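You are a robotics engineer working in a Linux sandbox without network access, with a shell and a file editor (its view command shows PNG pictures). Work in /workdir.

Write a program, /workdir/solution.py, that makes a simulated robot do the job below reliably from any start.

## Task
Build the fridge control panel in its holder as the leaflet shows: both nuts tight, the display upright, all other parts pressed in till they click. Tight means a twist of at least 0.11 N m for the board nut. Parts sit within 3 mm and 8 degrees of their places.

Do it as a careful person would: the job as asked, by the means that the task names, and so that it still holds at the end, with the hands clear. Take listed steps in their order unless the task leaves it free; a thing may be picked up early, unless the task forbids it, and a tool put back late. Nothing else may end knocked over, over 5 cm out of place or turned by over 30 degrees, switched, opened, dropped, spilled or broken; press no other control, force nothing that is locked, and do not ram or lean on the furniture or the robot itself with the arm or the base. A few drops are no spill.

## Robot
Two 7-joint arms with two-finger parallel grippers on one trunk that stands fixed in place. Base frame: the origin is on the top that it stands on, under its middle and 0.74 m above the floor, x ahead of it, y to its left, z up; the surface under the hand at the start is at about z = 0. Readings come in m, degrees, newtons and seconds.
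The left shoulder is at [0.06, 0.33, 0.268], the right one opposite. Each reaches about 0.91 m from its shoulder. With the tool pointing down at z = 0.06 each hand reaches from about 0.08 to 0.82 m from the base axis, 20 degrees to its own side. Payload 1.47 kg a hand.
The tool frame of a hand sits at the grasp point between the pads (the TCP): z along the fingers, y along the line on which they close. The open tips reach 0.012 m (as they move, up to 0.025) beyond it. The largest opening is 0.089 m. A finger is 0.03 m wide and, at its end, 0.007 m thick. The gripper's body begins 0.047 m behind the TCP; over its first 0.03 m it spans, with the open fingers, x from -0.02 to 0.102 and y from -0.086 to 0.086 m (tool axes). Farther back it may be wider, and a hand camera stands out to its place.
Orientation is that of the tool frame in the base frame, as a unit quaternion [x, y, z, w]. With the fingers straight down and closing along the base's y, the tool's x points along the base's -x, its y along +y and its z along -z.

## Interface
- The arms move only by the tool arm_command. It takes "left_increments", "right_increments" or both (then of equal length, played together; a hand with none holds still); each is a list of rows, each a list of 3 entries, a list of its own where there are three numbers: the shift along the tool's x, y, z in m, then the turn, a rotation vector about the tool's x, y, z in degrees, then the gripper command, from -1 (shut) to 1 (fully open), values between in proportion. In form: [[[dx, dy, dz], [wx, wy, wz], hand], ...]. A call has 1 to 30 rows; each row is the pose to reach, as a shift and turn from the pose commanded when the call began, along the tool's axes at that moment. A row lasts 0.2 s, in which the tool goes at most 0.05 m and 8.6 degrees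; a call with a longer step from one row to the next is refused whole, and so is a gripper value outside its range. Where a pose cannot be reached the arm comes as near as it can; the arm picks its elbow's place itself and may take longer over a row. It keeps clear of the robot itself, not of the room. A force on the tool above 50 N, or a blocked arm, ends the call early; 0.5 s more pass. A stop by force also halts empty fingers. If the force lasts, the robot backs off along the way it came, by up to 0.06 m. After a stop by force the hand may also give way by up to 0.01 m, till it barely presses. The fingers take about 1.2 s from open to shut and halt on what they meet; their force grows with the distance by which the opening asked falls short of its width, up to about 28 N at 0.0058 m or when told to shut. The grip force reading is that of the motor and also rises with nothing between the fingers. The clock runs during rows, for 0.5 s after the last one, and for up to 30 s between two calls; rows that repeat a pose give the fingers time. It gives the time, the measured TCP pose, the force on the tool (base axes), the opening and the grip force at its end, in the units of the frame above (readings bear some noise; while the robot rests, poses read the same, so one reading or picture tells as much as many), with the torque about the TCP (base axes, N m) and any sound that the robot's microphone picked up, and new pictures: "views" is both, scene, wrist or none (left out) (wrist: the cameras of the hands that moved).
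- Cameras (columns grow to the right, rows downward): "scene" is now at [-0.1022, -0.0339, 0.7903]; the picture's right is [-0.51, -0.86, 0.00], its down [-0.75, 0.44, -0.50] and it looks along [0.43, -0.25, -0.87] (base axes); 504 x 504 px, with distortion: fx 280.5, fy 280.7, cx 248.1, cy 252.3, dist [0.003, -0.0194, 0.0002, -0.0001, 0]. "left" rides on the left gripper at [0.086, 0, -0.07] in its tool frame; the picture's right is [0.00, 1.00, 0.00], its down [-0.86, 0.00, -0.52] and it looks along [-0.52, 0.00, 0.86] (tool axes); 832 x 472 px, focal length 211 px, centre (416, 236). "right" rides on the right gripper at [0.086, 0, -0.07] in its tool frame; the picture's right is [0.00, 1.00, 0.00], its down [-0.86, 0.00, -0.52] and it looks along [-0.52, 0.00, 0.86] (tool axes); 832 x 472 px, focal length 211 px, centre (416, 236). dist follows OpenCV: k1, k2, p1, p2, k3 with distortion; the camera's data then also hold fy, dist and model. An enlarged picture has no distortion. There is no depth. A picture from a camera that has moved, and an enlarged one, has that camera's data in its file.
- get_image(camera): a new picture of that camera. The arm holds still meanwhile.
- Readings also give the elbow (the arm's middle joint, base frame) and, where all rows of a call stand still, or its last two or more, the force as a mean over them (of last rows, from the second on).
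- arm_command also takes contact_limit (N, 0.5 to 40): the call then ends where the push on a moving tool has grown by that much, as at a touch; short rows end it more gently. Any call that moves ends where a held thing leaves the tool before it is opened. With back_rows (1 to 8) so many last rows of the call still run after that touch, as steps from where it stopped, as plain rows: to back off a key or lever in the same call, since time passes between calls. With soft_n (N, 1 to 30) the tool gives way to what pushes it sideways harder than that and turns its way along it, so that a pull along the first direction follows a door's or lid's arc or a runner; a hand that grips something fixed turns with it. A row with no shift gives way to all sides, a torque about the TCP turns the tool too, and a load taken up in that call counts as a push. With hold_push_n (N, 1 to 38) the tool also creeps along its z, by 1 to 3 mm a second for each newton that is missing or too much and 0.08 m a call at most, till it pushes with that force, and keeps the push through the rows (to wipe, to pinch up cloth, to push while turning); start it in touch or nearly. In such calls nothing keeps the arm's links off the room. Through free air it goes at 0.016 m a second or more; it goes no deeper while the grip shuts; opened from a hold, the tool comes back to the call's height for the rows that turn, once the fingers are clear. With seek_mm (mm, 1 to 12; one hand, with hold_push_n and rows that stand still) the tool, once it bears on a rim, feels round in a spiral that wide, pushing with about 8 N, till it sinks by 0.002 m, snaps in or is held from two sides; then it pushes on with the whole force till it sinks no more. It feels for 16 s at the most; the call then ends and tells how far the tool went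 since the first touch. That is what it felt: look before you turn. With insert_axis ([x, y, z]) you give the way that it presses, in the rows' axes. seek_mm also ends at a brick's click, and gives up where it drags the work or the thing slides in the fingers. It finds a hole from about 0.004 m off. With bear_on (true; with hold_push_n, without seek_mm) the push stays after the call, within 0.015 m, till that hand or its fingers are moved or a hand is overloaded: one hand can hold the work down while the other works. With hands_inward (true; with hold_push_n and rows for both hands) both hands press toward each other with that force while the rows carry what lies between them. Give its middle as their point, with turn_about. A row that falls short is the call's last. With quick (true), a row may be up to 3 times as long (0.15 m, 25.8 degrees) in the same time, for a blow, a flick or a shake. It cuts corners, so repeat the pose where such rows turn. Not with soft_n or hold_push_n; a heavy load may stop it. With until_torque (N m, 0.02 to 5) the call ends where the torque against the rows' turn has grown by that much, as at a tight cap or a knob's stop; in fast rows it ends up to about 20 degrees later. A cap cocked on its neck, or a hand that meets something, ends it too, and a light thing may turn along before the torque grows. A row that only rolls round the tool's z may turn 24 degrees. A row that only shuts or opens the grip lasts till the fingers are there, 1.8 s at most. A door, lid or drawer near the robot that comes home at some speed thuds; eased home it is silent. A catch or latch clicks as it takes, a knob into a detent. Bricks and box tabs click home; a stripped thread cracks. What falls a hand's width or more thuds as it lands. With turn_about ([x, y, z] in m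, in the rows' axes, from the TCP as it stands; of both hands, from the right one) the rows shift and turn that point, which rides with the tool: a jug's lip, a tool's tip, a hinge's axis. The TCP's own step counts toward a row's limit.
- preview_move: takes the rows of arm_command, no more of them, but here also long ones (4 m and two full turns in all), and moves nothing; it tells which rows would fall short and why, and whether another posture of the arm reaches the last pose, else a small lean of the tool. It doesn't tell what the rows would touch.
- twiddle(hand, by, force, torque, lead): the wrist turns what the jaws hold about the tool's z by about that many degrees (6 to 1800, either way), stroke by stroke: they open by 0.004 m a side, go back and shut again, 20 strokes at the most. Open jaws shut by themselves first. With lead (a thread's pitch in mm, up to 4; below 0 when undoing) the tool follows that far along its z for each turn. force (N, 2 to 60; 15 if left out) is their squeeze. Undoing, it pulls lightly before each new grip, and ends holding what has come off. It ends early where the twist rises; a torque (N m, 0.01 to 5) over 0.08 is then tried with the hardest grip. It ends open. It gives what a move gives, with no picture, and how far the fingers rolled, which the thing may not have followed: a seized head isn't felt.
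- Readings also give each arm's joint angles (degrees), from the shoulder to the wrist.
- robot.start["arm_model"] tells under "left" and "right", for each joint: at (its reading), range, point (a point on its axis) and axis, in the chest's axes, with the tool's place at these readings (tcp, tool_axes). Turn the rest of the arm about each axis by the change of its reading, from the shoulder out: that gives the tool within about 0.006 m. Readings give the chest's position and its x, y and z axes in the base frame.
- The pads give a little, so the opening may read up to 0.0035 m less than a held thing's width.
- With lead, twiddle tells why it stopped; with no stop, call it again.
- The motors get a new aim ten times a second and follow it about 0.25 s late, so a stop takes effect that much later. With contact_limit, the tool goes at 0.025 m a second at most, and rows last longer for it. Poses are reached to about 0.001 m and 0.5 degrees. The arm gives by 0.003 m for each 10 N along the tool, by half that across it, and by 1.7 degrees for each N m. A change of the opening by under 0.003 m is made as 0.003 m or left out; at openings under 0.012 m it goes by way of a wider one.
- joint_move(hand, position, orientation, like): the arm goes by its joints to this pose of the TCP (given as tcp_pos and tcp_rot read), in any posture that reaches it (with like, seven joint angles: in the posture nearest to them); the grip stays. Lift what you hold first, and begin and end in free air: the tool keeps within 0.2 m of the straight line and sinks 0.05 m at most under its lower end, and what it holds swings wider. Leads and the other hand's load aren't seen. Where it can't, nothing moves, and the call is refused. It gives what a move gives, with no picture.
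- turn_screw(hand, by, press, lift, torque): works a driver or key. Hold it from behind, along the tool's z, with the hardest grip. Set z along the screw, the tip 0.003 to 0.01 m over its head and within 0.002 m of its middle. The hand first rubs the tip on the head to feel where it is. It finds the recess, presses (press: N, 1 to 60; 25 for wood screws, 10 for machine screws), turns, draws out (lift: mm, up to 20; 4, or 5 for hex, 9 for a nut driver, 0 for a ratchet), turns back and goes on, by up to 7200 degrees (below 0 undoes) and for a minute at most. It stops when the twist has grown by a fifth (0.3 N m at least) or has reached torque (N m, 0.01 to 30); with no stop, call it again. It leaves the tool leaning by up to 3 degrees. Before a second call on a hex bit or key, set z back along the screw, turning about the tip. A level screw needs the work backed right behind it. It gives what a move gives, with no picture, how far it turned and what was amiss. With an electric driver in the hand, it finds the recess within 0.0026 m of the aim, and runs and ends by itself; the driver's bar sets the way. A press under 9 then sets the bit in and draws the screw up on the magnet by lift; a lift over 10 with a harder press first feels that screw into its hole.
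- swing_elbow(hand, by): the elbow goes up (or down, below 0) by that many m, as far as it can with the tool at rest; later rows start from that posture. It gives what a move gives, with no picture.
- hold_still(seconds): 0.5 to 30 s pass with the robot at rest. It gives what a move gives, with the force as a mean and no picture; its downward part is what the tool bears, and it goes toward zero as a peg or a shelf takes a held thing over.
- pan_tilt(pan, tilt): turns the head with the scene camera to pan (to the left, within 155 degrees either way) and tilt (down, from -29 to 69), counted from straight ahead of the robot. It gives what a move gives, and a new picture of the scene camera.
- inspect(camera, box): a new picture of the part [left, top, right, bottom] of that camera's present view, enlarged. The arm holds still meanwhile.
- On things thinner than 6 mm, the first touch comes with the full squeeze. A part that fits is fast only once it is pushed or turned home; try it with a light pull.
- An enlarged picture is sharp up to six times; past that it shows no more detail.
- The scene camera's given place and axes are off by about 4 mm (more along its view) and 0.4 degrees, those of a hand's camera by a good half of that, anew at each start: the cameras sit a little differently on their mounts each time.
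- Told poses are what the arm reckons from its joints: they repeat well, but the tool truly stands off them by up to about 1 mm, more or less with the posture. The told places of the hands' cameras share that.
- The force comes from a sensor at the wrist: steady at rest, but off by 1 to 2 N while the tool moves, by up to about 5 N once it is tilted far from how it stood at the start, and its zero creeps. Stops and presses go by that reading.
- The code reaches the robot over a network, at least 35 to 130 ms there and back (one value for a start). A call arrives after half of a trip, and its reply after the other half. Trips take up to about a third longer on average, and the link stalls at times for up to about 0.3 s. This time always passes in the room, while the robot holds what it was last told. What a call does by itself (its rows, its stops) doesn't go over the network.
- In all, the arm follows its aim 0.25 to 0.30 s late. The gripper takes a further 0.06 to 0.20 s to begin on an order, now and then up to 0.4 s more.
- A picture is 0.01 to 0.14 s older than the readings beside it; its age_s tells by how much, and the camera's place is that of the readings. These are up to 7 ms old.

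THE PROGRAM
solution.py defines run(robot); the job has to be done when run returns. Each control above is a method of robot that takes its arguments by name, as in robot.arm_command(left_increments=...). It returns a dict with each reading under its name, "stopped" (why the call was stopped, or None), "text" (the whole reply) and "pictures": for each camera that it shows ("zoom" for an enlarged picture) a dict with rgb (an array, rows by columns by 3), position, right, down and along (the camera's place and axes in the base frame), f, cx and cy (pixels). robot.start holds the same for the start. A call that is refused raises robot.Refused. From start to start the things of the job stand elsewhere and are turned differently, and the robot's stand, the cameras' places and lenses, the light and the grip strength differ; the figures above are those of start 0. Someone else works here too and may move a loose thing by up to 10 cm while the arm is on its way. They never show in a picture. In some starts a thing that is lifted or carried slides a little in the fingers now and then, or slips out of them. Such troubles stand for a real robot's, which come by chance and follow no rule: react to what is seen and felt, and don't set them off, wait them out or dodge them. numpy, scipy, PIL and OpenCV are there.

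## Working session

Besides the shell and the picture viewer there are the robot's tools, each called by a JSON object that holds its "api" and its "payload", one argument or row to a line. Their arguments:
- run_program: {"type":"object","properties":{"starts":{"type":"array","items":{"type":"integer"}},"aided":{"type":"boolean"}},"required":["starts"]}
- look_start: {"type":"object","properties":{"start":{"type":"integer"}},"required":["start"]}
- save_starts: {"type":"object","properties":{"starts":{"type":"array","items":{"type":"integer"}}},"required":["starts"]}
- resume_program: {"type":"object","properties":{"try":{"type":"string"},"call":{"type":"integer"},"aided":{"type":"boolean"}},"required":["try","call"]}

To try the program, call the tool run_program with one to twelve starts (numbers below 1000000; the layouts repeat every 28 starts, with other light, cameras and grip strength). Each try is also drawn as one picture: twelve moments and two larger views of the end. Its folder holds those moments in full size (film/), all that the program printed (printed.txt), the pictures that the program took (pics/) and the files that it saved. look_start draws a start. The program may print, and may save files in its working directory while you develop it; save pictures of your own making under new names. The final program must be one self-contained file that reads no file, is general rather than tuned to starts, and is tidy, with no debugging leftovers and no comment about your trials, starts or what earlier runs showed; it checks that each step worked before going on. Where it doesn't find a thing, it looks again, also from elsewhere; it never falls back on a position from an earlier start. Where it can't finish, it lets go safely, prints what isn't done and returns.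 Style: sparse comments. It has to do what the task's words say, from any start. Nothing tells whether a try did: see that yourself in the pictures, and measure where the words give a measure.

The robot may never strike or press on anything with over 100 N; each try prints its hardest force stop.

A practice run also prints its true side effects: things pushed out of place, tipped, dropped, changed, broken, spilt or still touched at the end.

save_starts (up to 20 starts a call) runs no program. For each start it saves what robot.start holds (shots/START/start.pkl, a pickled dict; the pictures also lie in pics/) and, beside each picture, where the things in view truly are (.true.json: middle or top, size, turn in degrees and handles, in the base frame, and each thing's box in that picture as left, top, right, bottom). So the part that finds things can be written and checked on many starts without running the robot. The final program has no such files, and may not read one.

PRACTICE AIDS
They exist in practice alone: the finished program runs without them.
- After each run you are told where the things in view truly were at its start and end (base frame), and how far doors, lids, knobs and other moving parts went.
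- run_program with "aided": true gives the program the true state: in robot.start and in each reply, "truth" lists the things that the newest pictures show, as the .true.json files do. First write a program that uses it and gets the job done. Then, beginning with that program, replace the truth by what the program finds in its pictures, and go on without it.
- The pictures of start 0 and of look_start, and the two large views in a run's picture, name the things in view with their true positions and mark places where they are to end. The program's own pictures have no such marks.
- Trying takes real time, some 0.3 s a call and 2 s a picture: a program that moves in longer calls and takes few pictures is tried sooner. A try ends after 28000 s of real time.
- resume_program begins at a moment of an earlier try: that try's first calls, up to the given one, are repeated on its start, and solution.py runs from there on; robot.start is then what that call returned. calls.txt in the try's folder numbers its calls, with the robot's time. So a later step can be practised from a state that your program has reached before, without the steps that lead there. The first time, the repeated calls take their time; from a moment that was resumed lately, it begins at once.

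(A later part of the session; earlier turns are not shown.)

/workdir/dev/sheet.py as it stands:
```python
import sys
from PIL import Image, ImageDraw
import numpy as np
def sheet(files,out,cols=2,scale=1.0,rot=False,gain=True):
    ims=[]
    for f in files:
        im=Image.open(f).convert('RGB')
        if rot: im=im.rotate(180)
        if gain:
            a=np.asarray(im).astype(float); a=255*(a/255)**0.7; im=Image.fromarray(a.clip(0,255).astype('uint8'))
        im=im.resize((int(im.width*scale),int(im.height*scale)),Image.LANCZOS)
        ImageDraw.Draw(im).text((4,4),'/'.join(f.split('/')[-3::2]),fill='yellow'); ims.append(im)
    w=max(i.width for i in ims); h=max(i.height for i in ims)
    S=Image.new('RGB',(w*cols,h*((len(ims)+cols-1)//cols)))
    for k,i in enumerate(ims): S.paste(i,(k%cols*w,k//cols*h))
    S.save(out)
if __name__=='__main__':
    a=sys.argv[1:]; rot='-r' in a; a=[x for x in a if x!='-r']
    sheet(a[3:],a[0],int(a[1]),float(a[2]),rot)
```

```bash
cd /workdir
ls runs/017_start6/film runs/017_start3/pics | tr '\n' ' '; cd runs; python ../dev/sheet.py /tmp/s.png 2 0.9 $(ls 017_start3/pics/*_right.png | tail -2) ../shots/20/pics/000_scene.png ../shots/6/pics/000_scene.png
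```

```text
runs/017_start3/pics: 000_left.json 000_left.png 000_right.json 000_right.png 000_scene.json 000_scene.png 004_zoom.json 004_zoom.png 007_zoom.json 007_zoom.png 009_zoom.json 009_zoom.png 016_zoom.json 016_zoom.png 019_zoom.json 019_zoom.png 021_zoom.json 021_zoom.png 024_zoom.json 024_zoom.png 028_zoom.json 028_zoom.png 031_zoom.json 031_zoom.png 033_zoom.json 033_zoom.png 036_zoom.json 036_zoom.png 043_zoom.json 043_zoom.png 054_zoom.json 054_zoom.png 058_zoom.json 058_zoom.png 060_zoom.json 060_zoom.png 063_zoom.json 063_zoom.png 069_right.json 069_right.png 073_right.json 073_right.png  runs/017_start6/film: 00_0s.png 01_11s.png 02_24s.png 03_35s.png 04_47s.png 05_59s.png 06_78s.png 07_90s.png 08_105s.png 09_120s.png 10_135s.png 11_145s.png 
```

View /tmp/s.png

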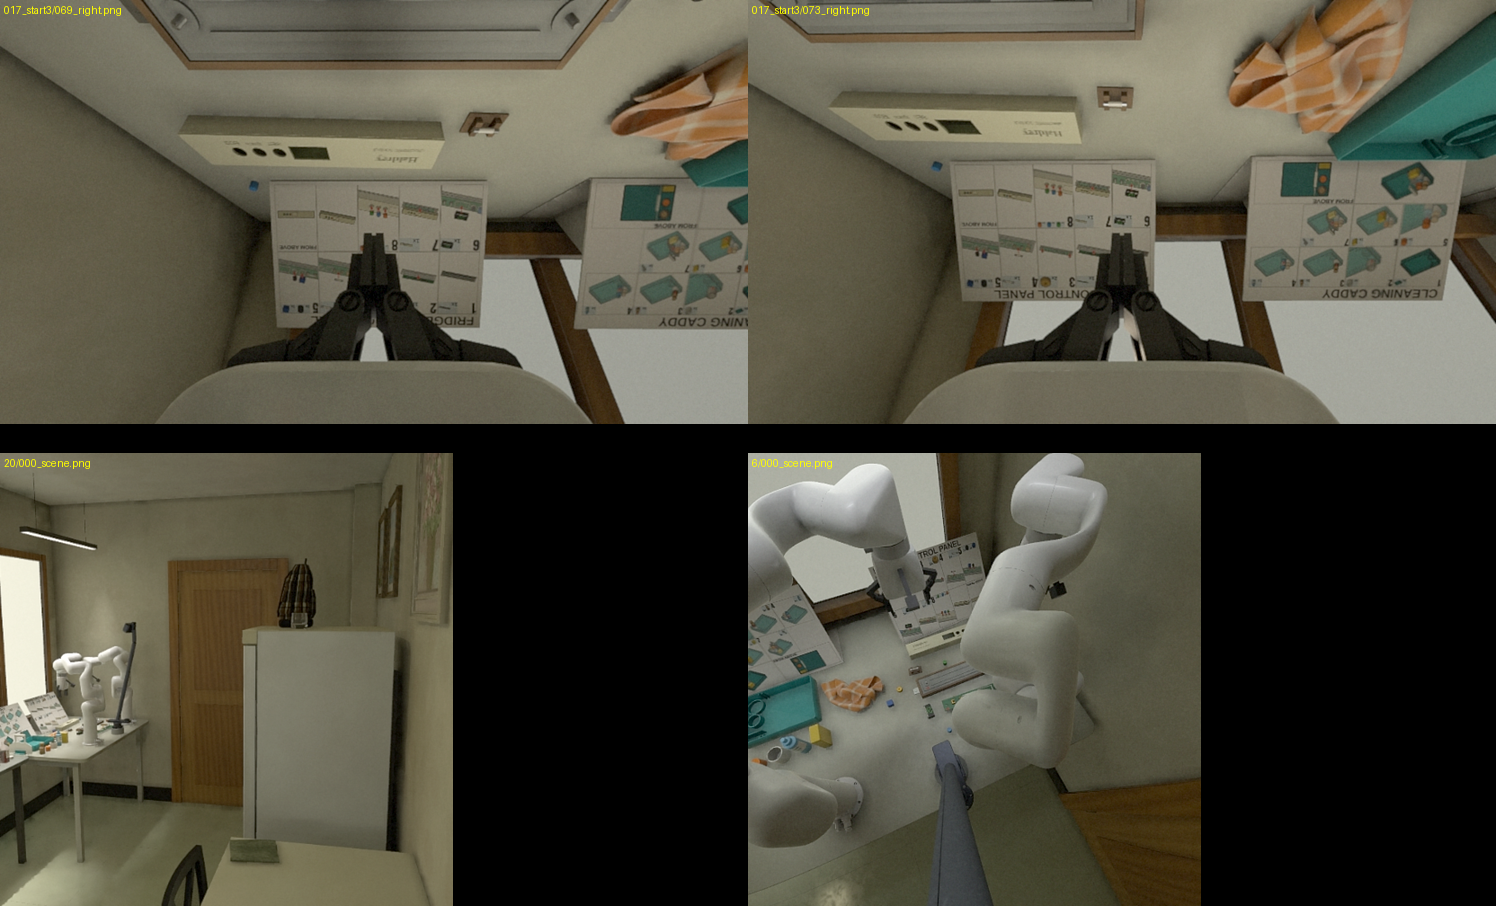

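```bash
cd /workdir && ls src dev runs && wc -l src/*.py
```

```text
dev:
armtest.py
build.sh
common.py
dims.py
e1.py
e10.py
e2.py
e3.py
e4.py
e5.py
e6.py
e7.py
e8.py
e9.py
lay.py
lib0.py
lib1.py
lib2.py
logs.py
logwrap.py
m1.py
m2.py
m3.py
m4.py
m5.py
model.pkl
model_const.py
rect.py
sheet.py
t1.py
t2.py
truth.py

runs:
003_start0
004_start0
005_start0
006_start0
007_start1
008_start6
009_start9
010_start6
011_start6
012_start6
013_start6
014_start6
015_start6
016_start6
017_start22
017_start3
017_start6

src:
00_head.py
10_fit.py
20_kinematics.py
25_space.py
30_arm.py
35_pilot.py
   79 src/00_head.py
  298 src/10_fit.py
   85 src/20_kinematics.py
  167 src/25_space.py
   85 src/30_arm.py
   50 src/35_pilot.py
  764 total
```

```bash
cd /workdir && cat src/00_head.py src/10_fit.py
```

```text
"""Builds the fridge control panel: board, nuts, fuse, buzzer, relay, display, cover, key caps."""
import itertools
from dataclasses import dataclass

import cv2
import numpy as np
from scipy.sparse.csgraph import dijkstra
from scipy.spatial.transform import Rotation

MM = 0.001
EX, EY, EZ = np.eye(3)


class Trouble(Exception):
    """A step did not work; it may be tried again."""


class Refusal(Trouble):
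    """The robot did not take a call."""


class GiveUp(Exception):
    """The job cannot be finished."""


# ---------------------------------------------------------------- geometry

def turn(vector):
    return Rotation.from_rotvec(vector).as_matrix()


def turn_vector(matrix):
    return Rotation.from_matrix(matrix).as_rotvec()


def unit(vector):
    return vector / np.linalg.norm(vector, axis=-1, keepdims=True)


def wrap(angle, period=2 * np.pi):
    return (angle + period / 2) % period - period / 2


class Pose:
    def __init__(self, p=(0, 0, 0), R=None):
        self.p = np.array(p, float)
        self.R = np.eye(3) if R is None else np.array(R, float)

    @staticmethod
    def flat(x, y, z, yaw):
        return Pose((x, y, z), turn(EZ * yaw))

    def __matmul__(self, other):
        return Pose(self.p + self.R @ other.p, self.R @ other.R)

    def __call__(self, points):
        return np.asarray(points) @ self.R.T + self.p

    def inv(self):
        return Pose(-self.R.T @ self.p, self.R.T)

    def shifted(self, by):
        return Pose(self.p + by, self.R)

    def nudged(self, step):
        return Pose(self.p + step[:3], turn(step[3:6]) @ self.R)

    def step_to(self, other):
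        return np.r_[other.p - self.p, turn_vector(other.R @ self.R.T)]

    @property
    def yaw(self):
        return np.arctan2(self.R[1, 0], self.R[0, 0])

    @property
    def tilt(self):
        return np.arccos(np.clip(self.R[2, 2], -1, 1))


# ---------------------------------------------------------------- edge models and their fit to pictures

BRIGHT = np.array([1, 1, 1]) / 3
RED = np.array([1, -0.5, -0.5])
GREEN = np.array([-0.5, 1, -0.5])
BLUE = np.array([-0.7, -0.3, 1])
YELLOW = np.array([0.5, 0.5, -1])
ORANGE = np.array([1, 0, -1])
ANY = np.zeros(3)


def rectangle(x, y, length, width):
    return np.array([x, y]) + np.array([[-1, -1], [1, -1], [1, 1], [-1, 1]]) * [length / 2, width / 2]


def circle(x, y, diameter, corners=36):
    angle = np.arange(corners) * 2 * np.pi / corners
    return np.array([x, y]) + np.c_[np.cos(angle), np.sin(angle)] * diameter / 2


class Shape:
    """Edges and hiding solids of a thing, given in mm.

    Each edge point has a tangent, a direction that points into the thing, the colour that grows
    in that direction, and the normals of the two faces that meet there.
    """

    def __init__(self, spacing=2.0):
        self.spacing = spacing
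        self.rows = []
        self.solids = []

    def line(self, a, b, inward, colour=ANY, faces=(EZ, EZ), outline=False, tag=0):
        a, b = np.asarray(a, float), np.asarray(b, float)
        count = max(1, int(round(np.linalg.norm(b - a) / self.spacing)))
        for share in (np.arange(count) + 0.5) / count:
            self.rows.append(np.r_[(a + share * (b - a)) * MM, unit(b - a), inward, colour, *faces, outline, tag])
        return self

    def patch(self, polygon, z, colour=ANY, tag=0):
        """A flat mark; its corners run counter-clockwise."""
        for a, b in zip(polygon, np.roll(polygon, -1, 0)):
            self.line(np.r_[a, z], np.r_[b, z], np.cross(EZ, unit(np.r_[b - a, 0])), colour, tag=tag)
        return self

    def solid(self, polygon, low, high):
        out = np.cross(unit(np.c_[np.roll(polygon, -1, 0) - polygon, np.zeros(len(polygon))]), EZ)
        self.solids.append((np.vstack([out, EZ, -EZ]), np.r_[(out[:, :2] * polygon).sum(1), high, -low] * MM))
        return out

    def prism(self, polygon, low, high, colour=ANY, foot=True, creases=False, bevel=0.0, tag=0):
        """A convex upright solid: its outline in its colour, and its inner edges if asked."""
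        out = self.solid(polygon, low, high)
        for a, b, side, before in zip(polygon, np.roll(polygon, -1, 0), out, np.roll(out, 1, 0)):
            corner = (side + before) * (1 - side @ before)
            edges = [(np.r_[a, high], np.r_[b, high], EZ, side + EZ), (np.r_[a, low], np.r_[a, high], before, corner),
                     (np.r_[a, low], np.r_[b, low], -EZ, side - EZ)]
            for start, end, face, outward in edges[:2 + foot]:
                self.line(start - bevel * outward, end - bevel * outward, -side - face, colour, (side, face),
                          not (creases and face is EZ), tag)
        return self

    def socket(self, inner, outer, low, high, tag=0):
        """A pale rim."""
        self.patch(outer, high, ANY, tag).patch(inner, high, -BRIGHT, tag)
        step = max(1, len(inner) // 8)
        for k in range(0, len(inner), step):
            self.solid(np.array([inner[k - step], outer[k - step], outer[k], inner[k]]), low, high)
        return self

    def add(self, other, pose=Pose()):
        for row in other.rows:
            vectors = row[:18].reshape(6, 3) @ pose.R.T
            self.rows.append(np.r_[vectors[0] + pose.p, *vectors[1:3], row[9:12], *vectors[4:], row[18:]])
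        self.solids += [(normals @ pose.R.T, offsets + normals @ pose.R.T @ pose.p) for normals, offsets in other.solids]
        return self

    def done(self):
        rows = np.array(self.rows)
        self.points, self.tangents, self.inward, self.colour, self.face_a, self.face_b = np.split(rows[:, :18], 6, 1)
        self.outline, self.tag = rows[:, 18] > 0, rows[:, 19].astype(int)
        return self

    def hides(self, eye, points, slack=0.6 * MM):
        hidden = np.zeros(len(points), bool)
        rays = points - eye
        end = 1 - slack / np.linalg.norm(rays, axis=1)
        for normals, offsets in self.solids:
            rate = rays @ normals.T
            rate[np.abs(rate) < 1e-12] = 1e-12
            at = (offsets - 0.15 * MM - normals @ eye) / rate
            enter = np.where(rate < 0, at, 0).max(1)
            leave = np.where(rate > 0, at, 1).min(1)
            hidden |= enter < np.minimum(leave, end)
        return hidden

    def seen_from(self, eye):
        """Indices of the edge points in sight, and their colours."""
        rays = eye - self.points
        a, b = (rays * self.face_a).sum(1) > 0, (rays * self.face_b).sum(1) > 0
        index = np.flatnonzero((a != b) | (a & b & ~self.outline))
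        index = index[~self.hides(eye, self.points[index])]
        crease = (a & b & (self.face_a != self.face_b).any(1))[index]
        return index, np.where(crease[:, None], 0, self.colour[index])


class View:
    """A picture with the corrected pose of its camera and what the hand hides in it."""

    def __init__(self, picture, mount=np.zeros(6), tint=None, tool=None, screens=()):
        axes = np.c_[picture['right'], picture['down'], picture['along']]
        self.told = Pose(picture['position'], Rotation.from_matrix(axes).as_matrix())
        self.camera = self.told @ Pose().nudged(mount)
        self.f = picture['f']
        self.centre = np.array([picture['cx'], picture['cy']]) - 0.5
        self.tool, self.screens = tool, list(screens)
        self.rgb = picture['rgb']
        self.size = np.array(self.rgb.shape[1::-1])
        self.tint = grey_tint(self.rgb) if tint is None else tint
        self.image = cv2.GaussianBlur((self.rgb / self.tint).astype(np.float32), (0, 0), 0.8)

    def project(self, points, camera=None):
        camera = camera or self.camera
        local = (np.asarray(points) - camera.p) @ camera.R
        return self.centre + self.f * local[..., :2] / np.maximum(local[..., 2:], 1e-4)

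    def on_plane(self, pixels, z):
        pixels = np.asarray(pixels, float)
        rays = np.concatenate([(pixels - self.centre) / self.f, np.ones_like(pixels[..., :1])], -1) @ self.camera.R.T
        return self.camera.p + rays * (z - self.camera.p[2]) / np.minimum(rays[..., 2:], -1e-3)

    def shows(self, points, border=3):
        points = np.asarray(points)
        pixels = self.project(points)
        seen = ((pixels > border) & (pixels < self.size - border)).all(-1)
        for shape, pose in self.screens:
            back = pose.inv()
            seen[seen] = ~shape.hides(back(self.camera.p), back(points[seen]))
        return seen

    def sample(self, pixels):
        flat = np.asarray(pixels, np.float32).reshape(len(pixels), -1, 2)
        values = cv2.remap(self.image, flat, None, cv2.INTER_LINEAR, borderMode=cv2.BORDER_REPLICATE)
        return values.reshape(*np.shape(pixels)[:-1], 3)


def grey_tint(rgb):
    """The colour cast, from the many grey pixels of a picture."""
    pixels = cv2.blur(rgb, (5, 5))[::5, ::5].reshape(-1, 3) + 1.0
    pixels = pixels[pixels.mean(1) >= np.percentile(pixels.mean(1), 40)]
    shares = pixels / pixels.mean(1, keepdims=True)
    tint = np.median(shares, 0)
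    for width in (0.1, 0.05, 0.03):
        weight = np.exp(-((shares - tint) ** 2).sum(1) / width ** 2) + 1e-12
        tint = weight @ shares / weight.sum()
    return tint


class Sighting:
    """The edge points of one shape in one view, and the picture's contrast across each of them."""

    def __init__(self, view, shape, place, x, reach):
        self.view, self.place = view, place
        pose, camera = place(x, view)
        index, colour = shape.seen_from(pose.inv()(camera.p))
        keep = view.shows(pose(shape.points[index]))
        self.index, colour = index[keep], colour[keep]
        self.points, self.tag = shape.points[self.index], shape.tag[self.index]
        self.origin = self.pixels(x)
        along = unit(view.project(pose(self.points + 0.2 * MM * shape.tangents[self.index]), camera) - self.origin + 1e-9)
        inward = view.project(pose(self.points + 0.2 * MM * shape.inward[self.index]), camera) - self.origin
        self.normal = along[:, ::-1] * [1, -1]
        self.normal *= np.where((self.normal * inward).sum(1) < 0, -1, 1)[:, None]
        self.pixel = np.maximum((pose(self.points) - camera.p) @ camera.R[:, 2], 0.02) / view.f
        self.steps = int(np.clip(reach / self.pixel.min(), 2, 90)) + 3 if len(self.index) else 3
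        self.contrast = np.zeros((len(self.index), 2 * self.steps - 1))
        if len(self.index):
            self.contrast = self.profile(along, colour, shape.spacing * MM)

    def profile(self, along, colour, spacing):
        across = np.arange(-self.steps, self.steps + 1)[:, None, None] * self.normal[:, None, None]
        width = np.clip(0.4 * spacing / self.pixel, 0.7, 4)[:, None] * np.linspace(-1, 1, 5)
        spots = self.origin[:, None, None] + across + (width[..., None] * along[:, None])[:, None]
        values = self.view.sample(spots).mean(2)
        level = cv2.blur(values.mean(2), (9, 1))[:, 1:-1] + 25
        slope = (values[:, 2:] - values[:, :-2]) / level[..., None]
        signed = (slope * colour[:, None]).sum(2)
        return np.where(colour.any(1)[:, None], np.maximum(signed, 0), np.sqrt((slope ** 2).mean(2)))

    def pixels(self, x):
        pose, camera = self.place(x, self.view)
        return self.view.project(pose(self.points), camera)

    def offsets(self, x):
        return ((self.pixels(x) - self.origin) * self.normal).sum(1)

    def slopes(self, x):
        here = self.offsets(x)
        return np.array([self.offsets(x + step) - here for step in np.eye(len(x)) * 1e-5]).T / 1e-5

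    def support(self, offsets, blur):
        votes = self.contrast / (self.contrast + 0.06)
        votes = cv2.GaussianBlur(votes.astype(np.float32), (0, 1), blur, sigmaY=1e-3)
        column = np.clip(np.rint(offsets).astype(int) + self.steps - 1, 0, votes.shape[1] - 1)
        return votes[np.arange(len(votes)), column].sum(-1)

    def peaks(self, reach):
        """Offset of the nearest clear edge from each point, and a weight for it."""
        at = np.arange(self.contrast.shape[1]) - self.steps + 1
        c = self.contrast
        top = np.pad((c[:, 1:-1] >= c[:, :-2]) & (c[:, 1:-1] > c[:, 2:]), ((0, 0), (1, 1)))
        width = np.maximum(reach / self.pixel, 1.5)[:, None]
        best = np.clip((top * c * np.exp(-(at / width) ** 2)).argmax(1), 1, len(at) - 2)
        rows = np.arange(len(c))
        left, middle, right = c[rows, best - 1], c[rows, best], c[rows, best + 1]
        shift = np.clip(0.5 * (left - right) / np.minimum(left - 2 * middle + right, -1e-6), -0.5, 0.5)
        return at[best] + shift, top[rows, best] * middle ** 2 / (middle ** 2 + 0.04 ** 2)


@dataclass
class Fit:
    x: np.ndarray
    score: float
    count: int
    sightings: list
    hits: list

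    def share(self, tag):
        hits = np.concatenate([hit[s.tag == tag] for s, hit in zip(self.sightings, self.hits)] + [[]])
        return hits.mean() if len(hits) else 0.0


def fit_edges(items, x, spread, search=None, reach=(1.2 * MM, 0.7 * MM, 0.5 * MM)):
    """Fits parameters x so that shapes lie on the edges of pictures.

    items: (view, shape, place), where place(x, view) gives the poses of shape and camera.
    spread: how far each parameter may be off. search: (span, step) of each, for a first grid search.
    """
    prior = np.array(x, float)
    x = prior.copy()

    def sight(far):
        return [s for s in (Sighting(*item, x, far) for item in items) if len(s.index)]

    if search is not None:
        axes = [np.linspace(-span, span, 2 * int(round(span / step)) + 1) for span, step in search]
        grid = np.array(list(itertools.product(*axes)))
        votes = np.zeros(len(grid))
        for probe, item in ((Sighting(*item, x, 0), item) for item in items):
            if len(probe.index):
                slopes = probe.slopes(x)
                far = (np.abs(slopes) @ [span for span, _ in search] * probe.pixel).max()
                blur = max(0.35 * np.median(np.abs(slopes) @ [step * (span > 0) for span, step in search]), 0.6)
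                sighting = Sighting(*item, x, far)
                for part in np.array_split(np.arange(len(grid)), len(grid) // 1500 + 1):
                    votes[part] += sighting.support(grid[part] @ slopes.T, blur)
        x = x + grid[np.argmax(votes * (1 - 0.02 * ((grid / spread) ** 2).mean(1)))]
    sightings, hits = [], []
    for far in reach:
        sightings = sight(far)
        if not sightings:
            return Fit(x, 0.0, 0, [], [])
        found, strength = (np.concatenate(v) for v in zip(*(s.peaks(far) for s in sightings)))
        pixel = np.concatenate([s.pixel for s in sightings])
        noise = np.maximum(0.3 * far / pixel, 0.6)
        slopes = np.vstack([s.slopes(x) for s in sightings])
        step = np.zeros(len(x))
        for _ in range(6):
            miss = found - slopes @ step
            weight = 0.3 * strength / (noise ** 2 + miss ** 2) * noise ** 2 / (noise ** 2 + 0.25 * miss ** 2)
            normal = slopes.T @ (weight[:, None] * slopes) + np.diag(1 / np.square(spread))
            step = np.linalg.solve(normal, slopes.T @ (weight * found) + (prior - x) / np.square(spread))
        x = x + step
        hit = strength * (np.abs(found - slopes @ step) < np.maximum(0.45 * MM / pixel, 1.2))
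        hits = np.split(hit, np.cumsum([len(s.index) for s in sightings])[:-1])
    return Fit(x, float(hit.mean()), len(hit), sightings, hits)


FLAT = (0, 1, 5)
LEVEL = (0, 1, 2, 5)
FREE = (0, 1, 2, 3, 4, 5)


def fit_pose(views, shape, pose, free=FLAT, spread=(0.01, 0.01, 0.2), search=None, frame=None, **more):
    """Fits a pose, which moves along and about the free axes of a frame (the base, if none)."""
    frame = frame or Pose()
    local = frame.inv() @ pose

    def posed(x):
        step = np.zeros(6)
        step[list(free)] = x
        return frame @ local.nudged(step)

    items = [(view, shape, lambda x, view: (posed(x), view.camera)) for view in views]
    fit = fit_edges(items, np.zeros(len(free)), np.array(spread), search, **more)
    return posed(fit.x), fit
```

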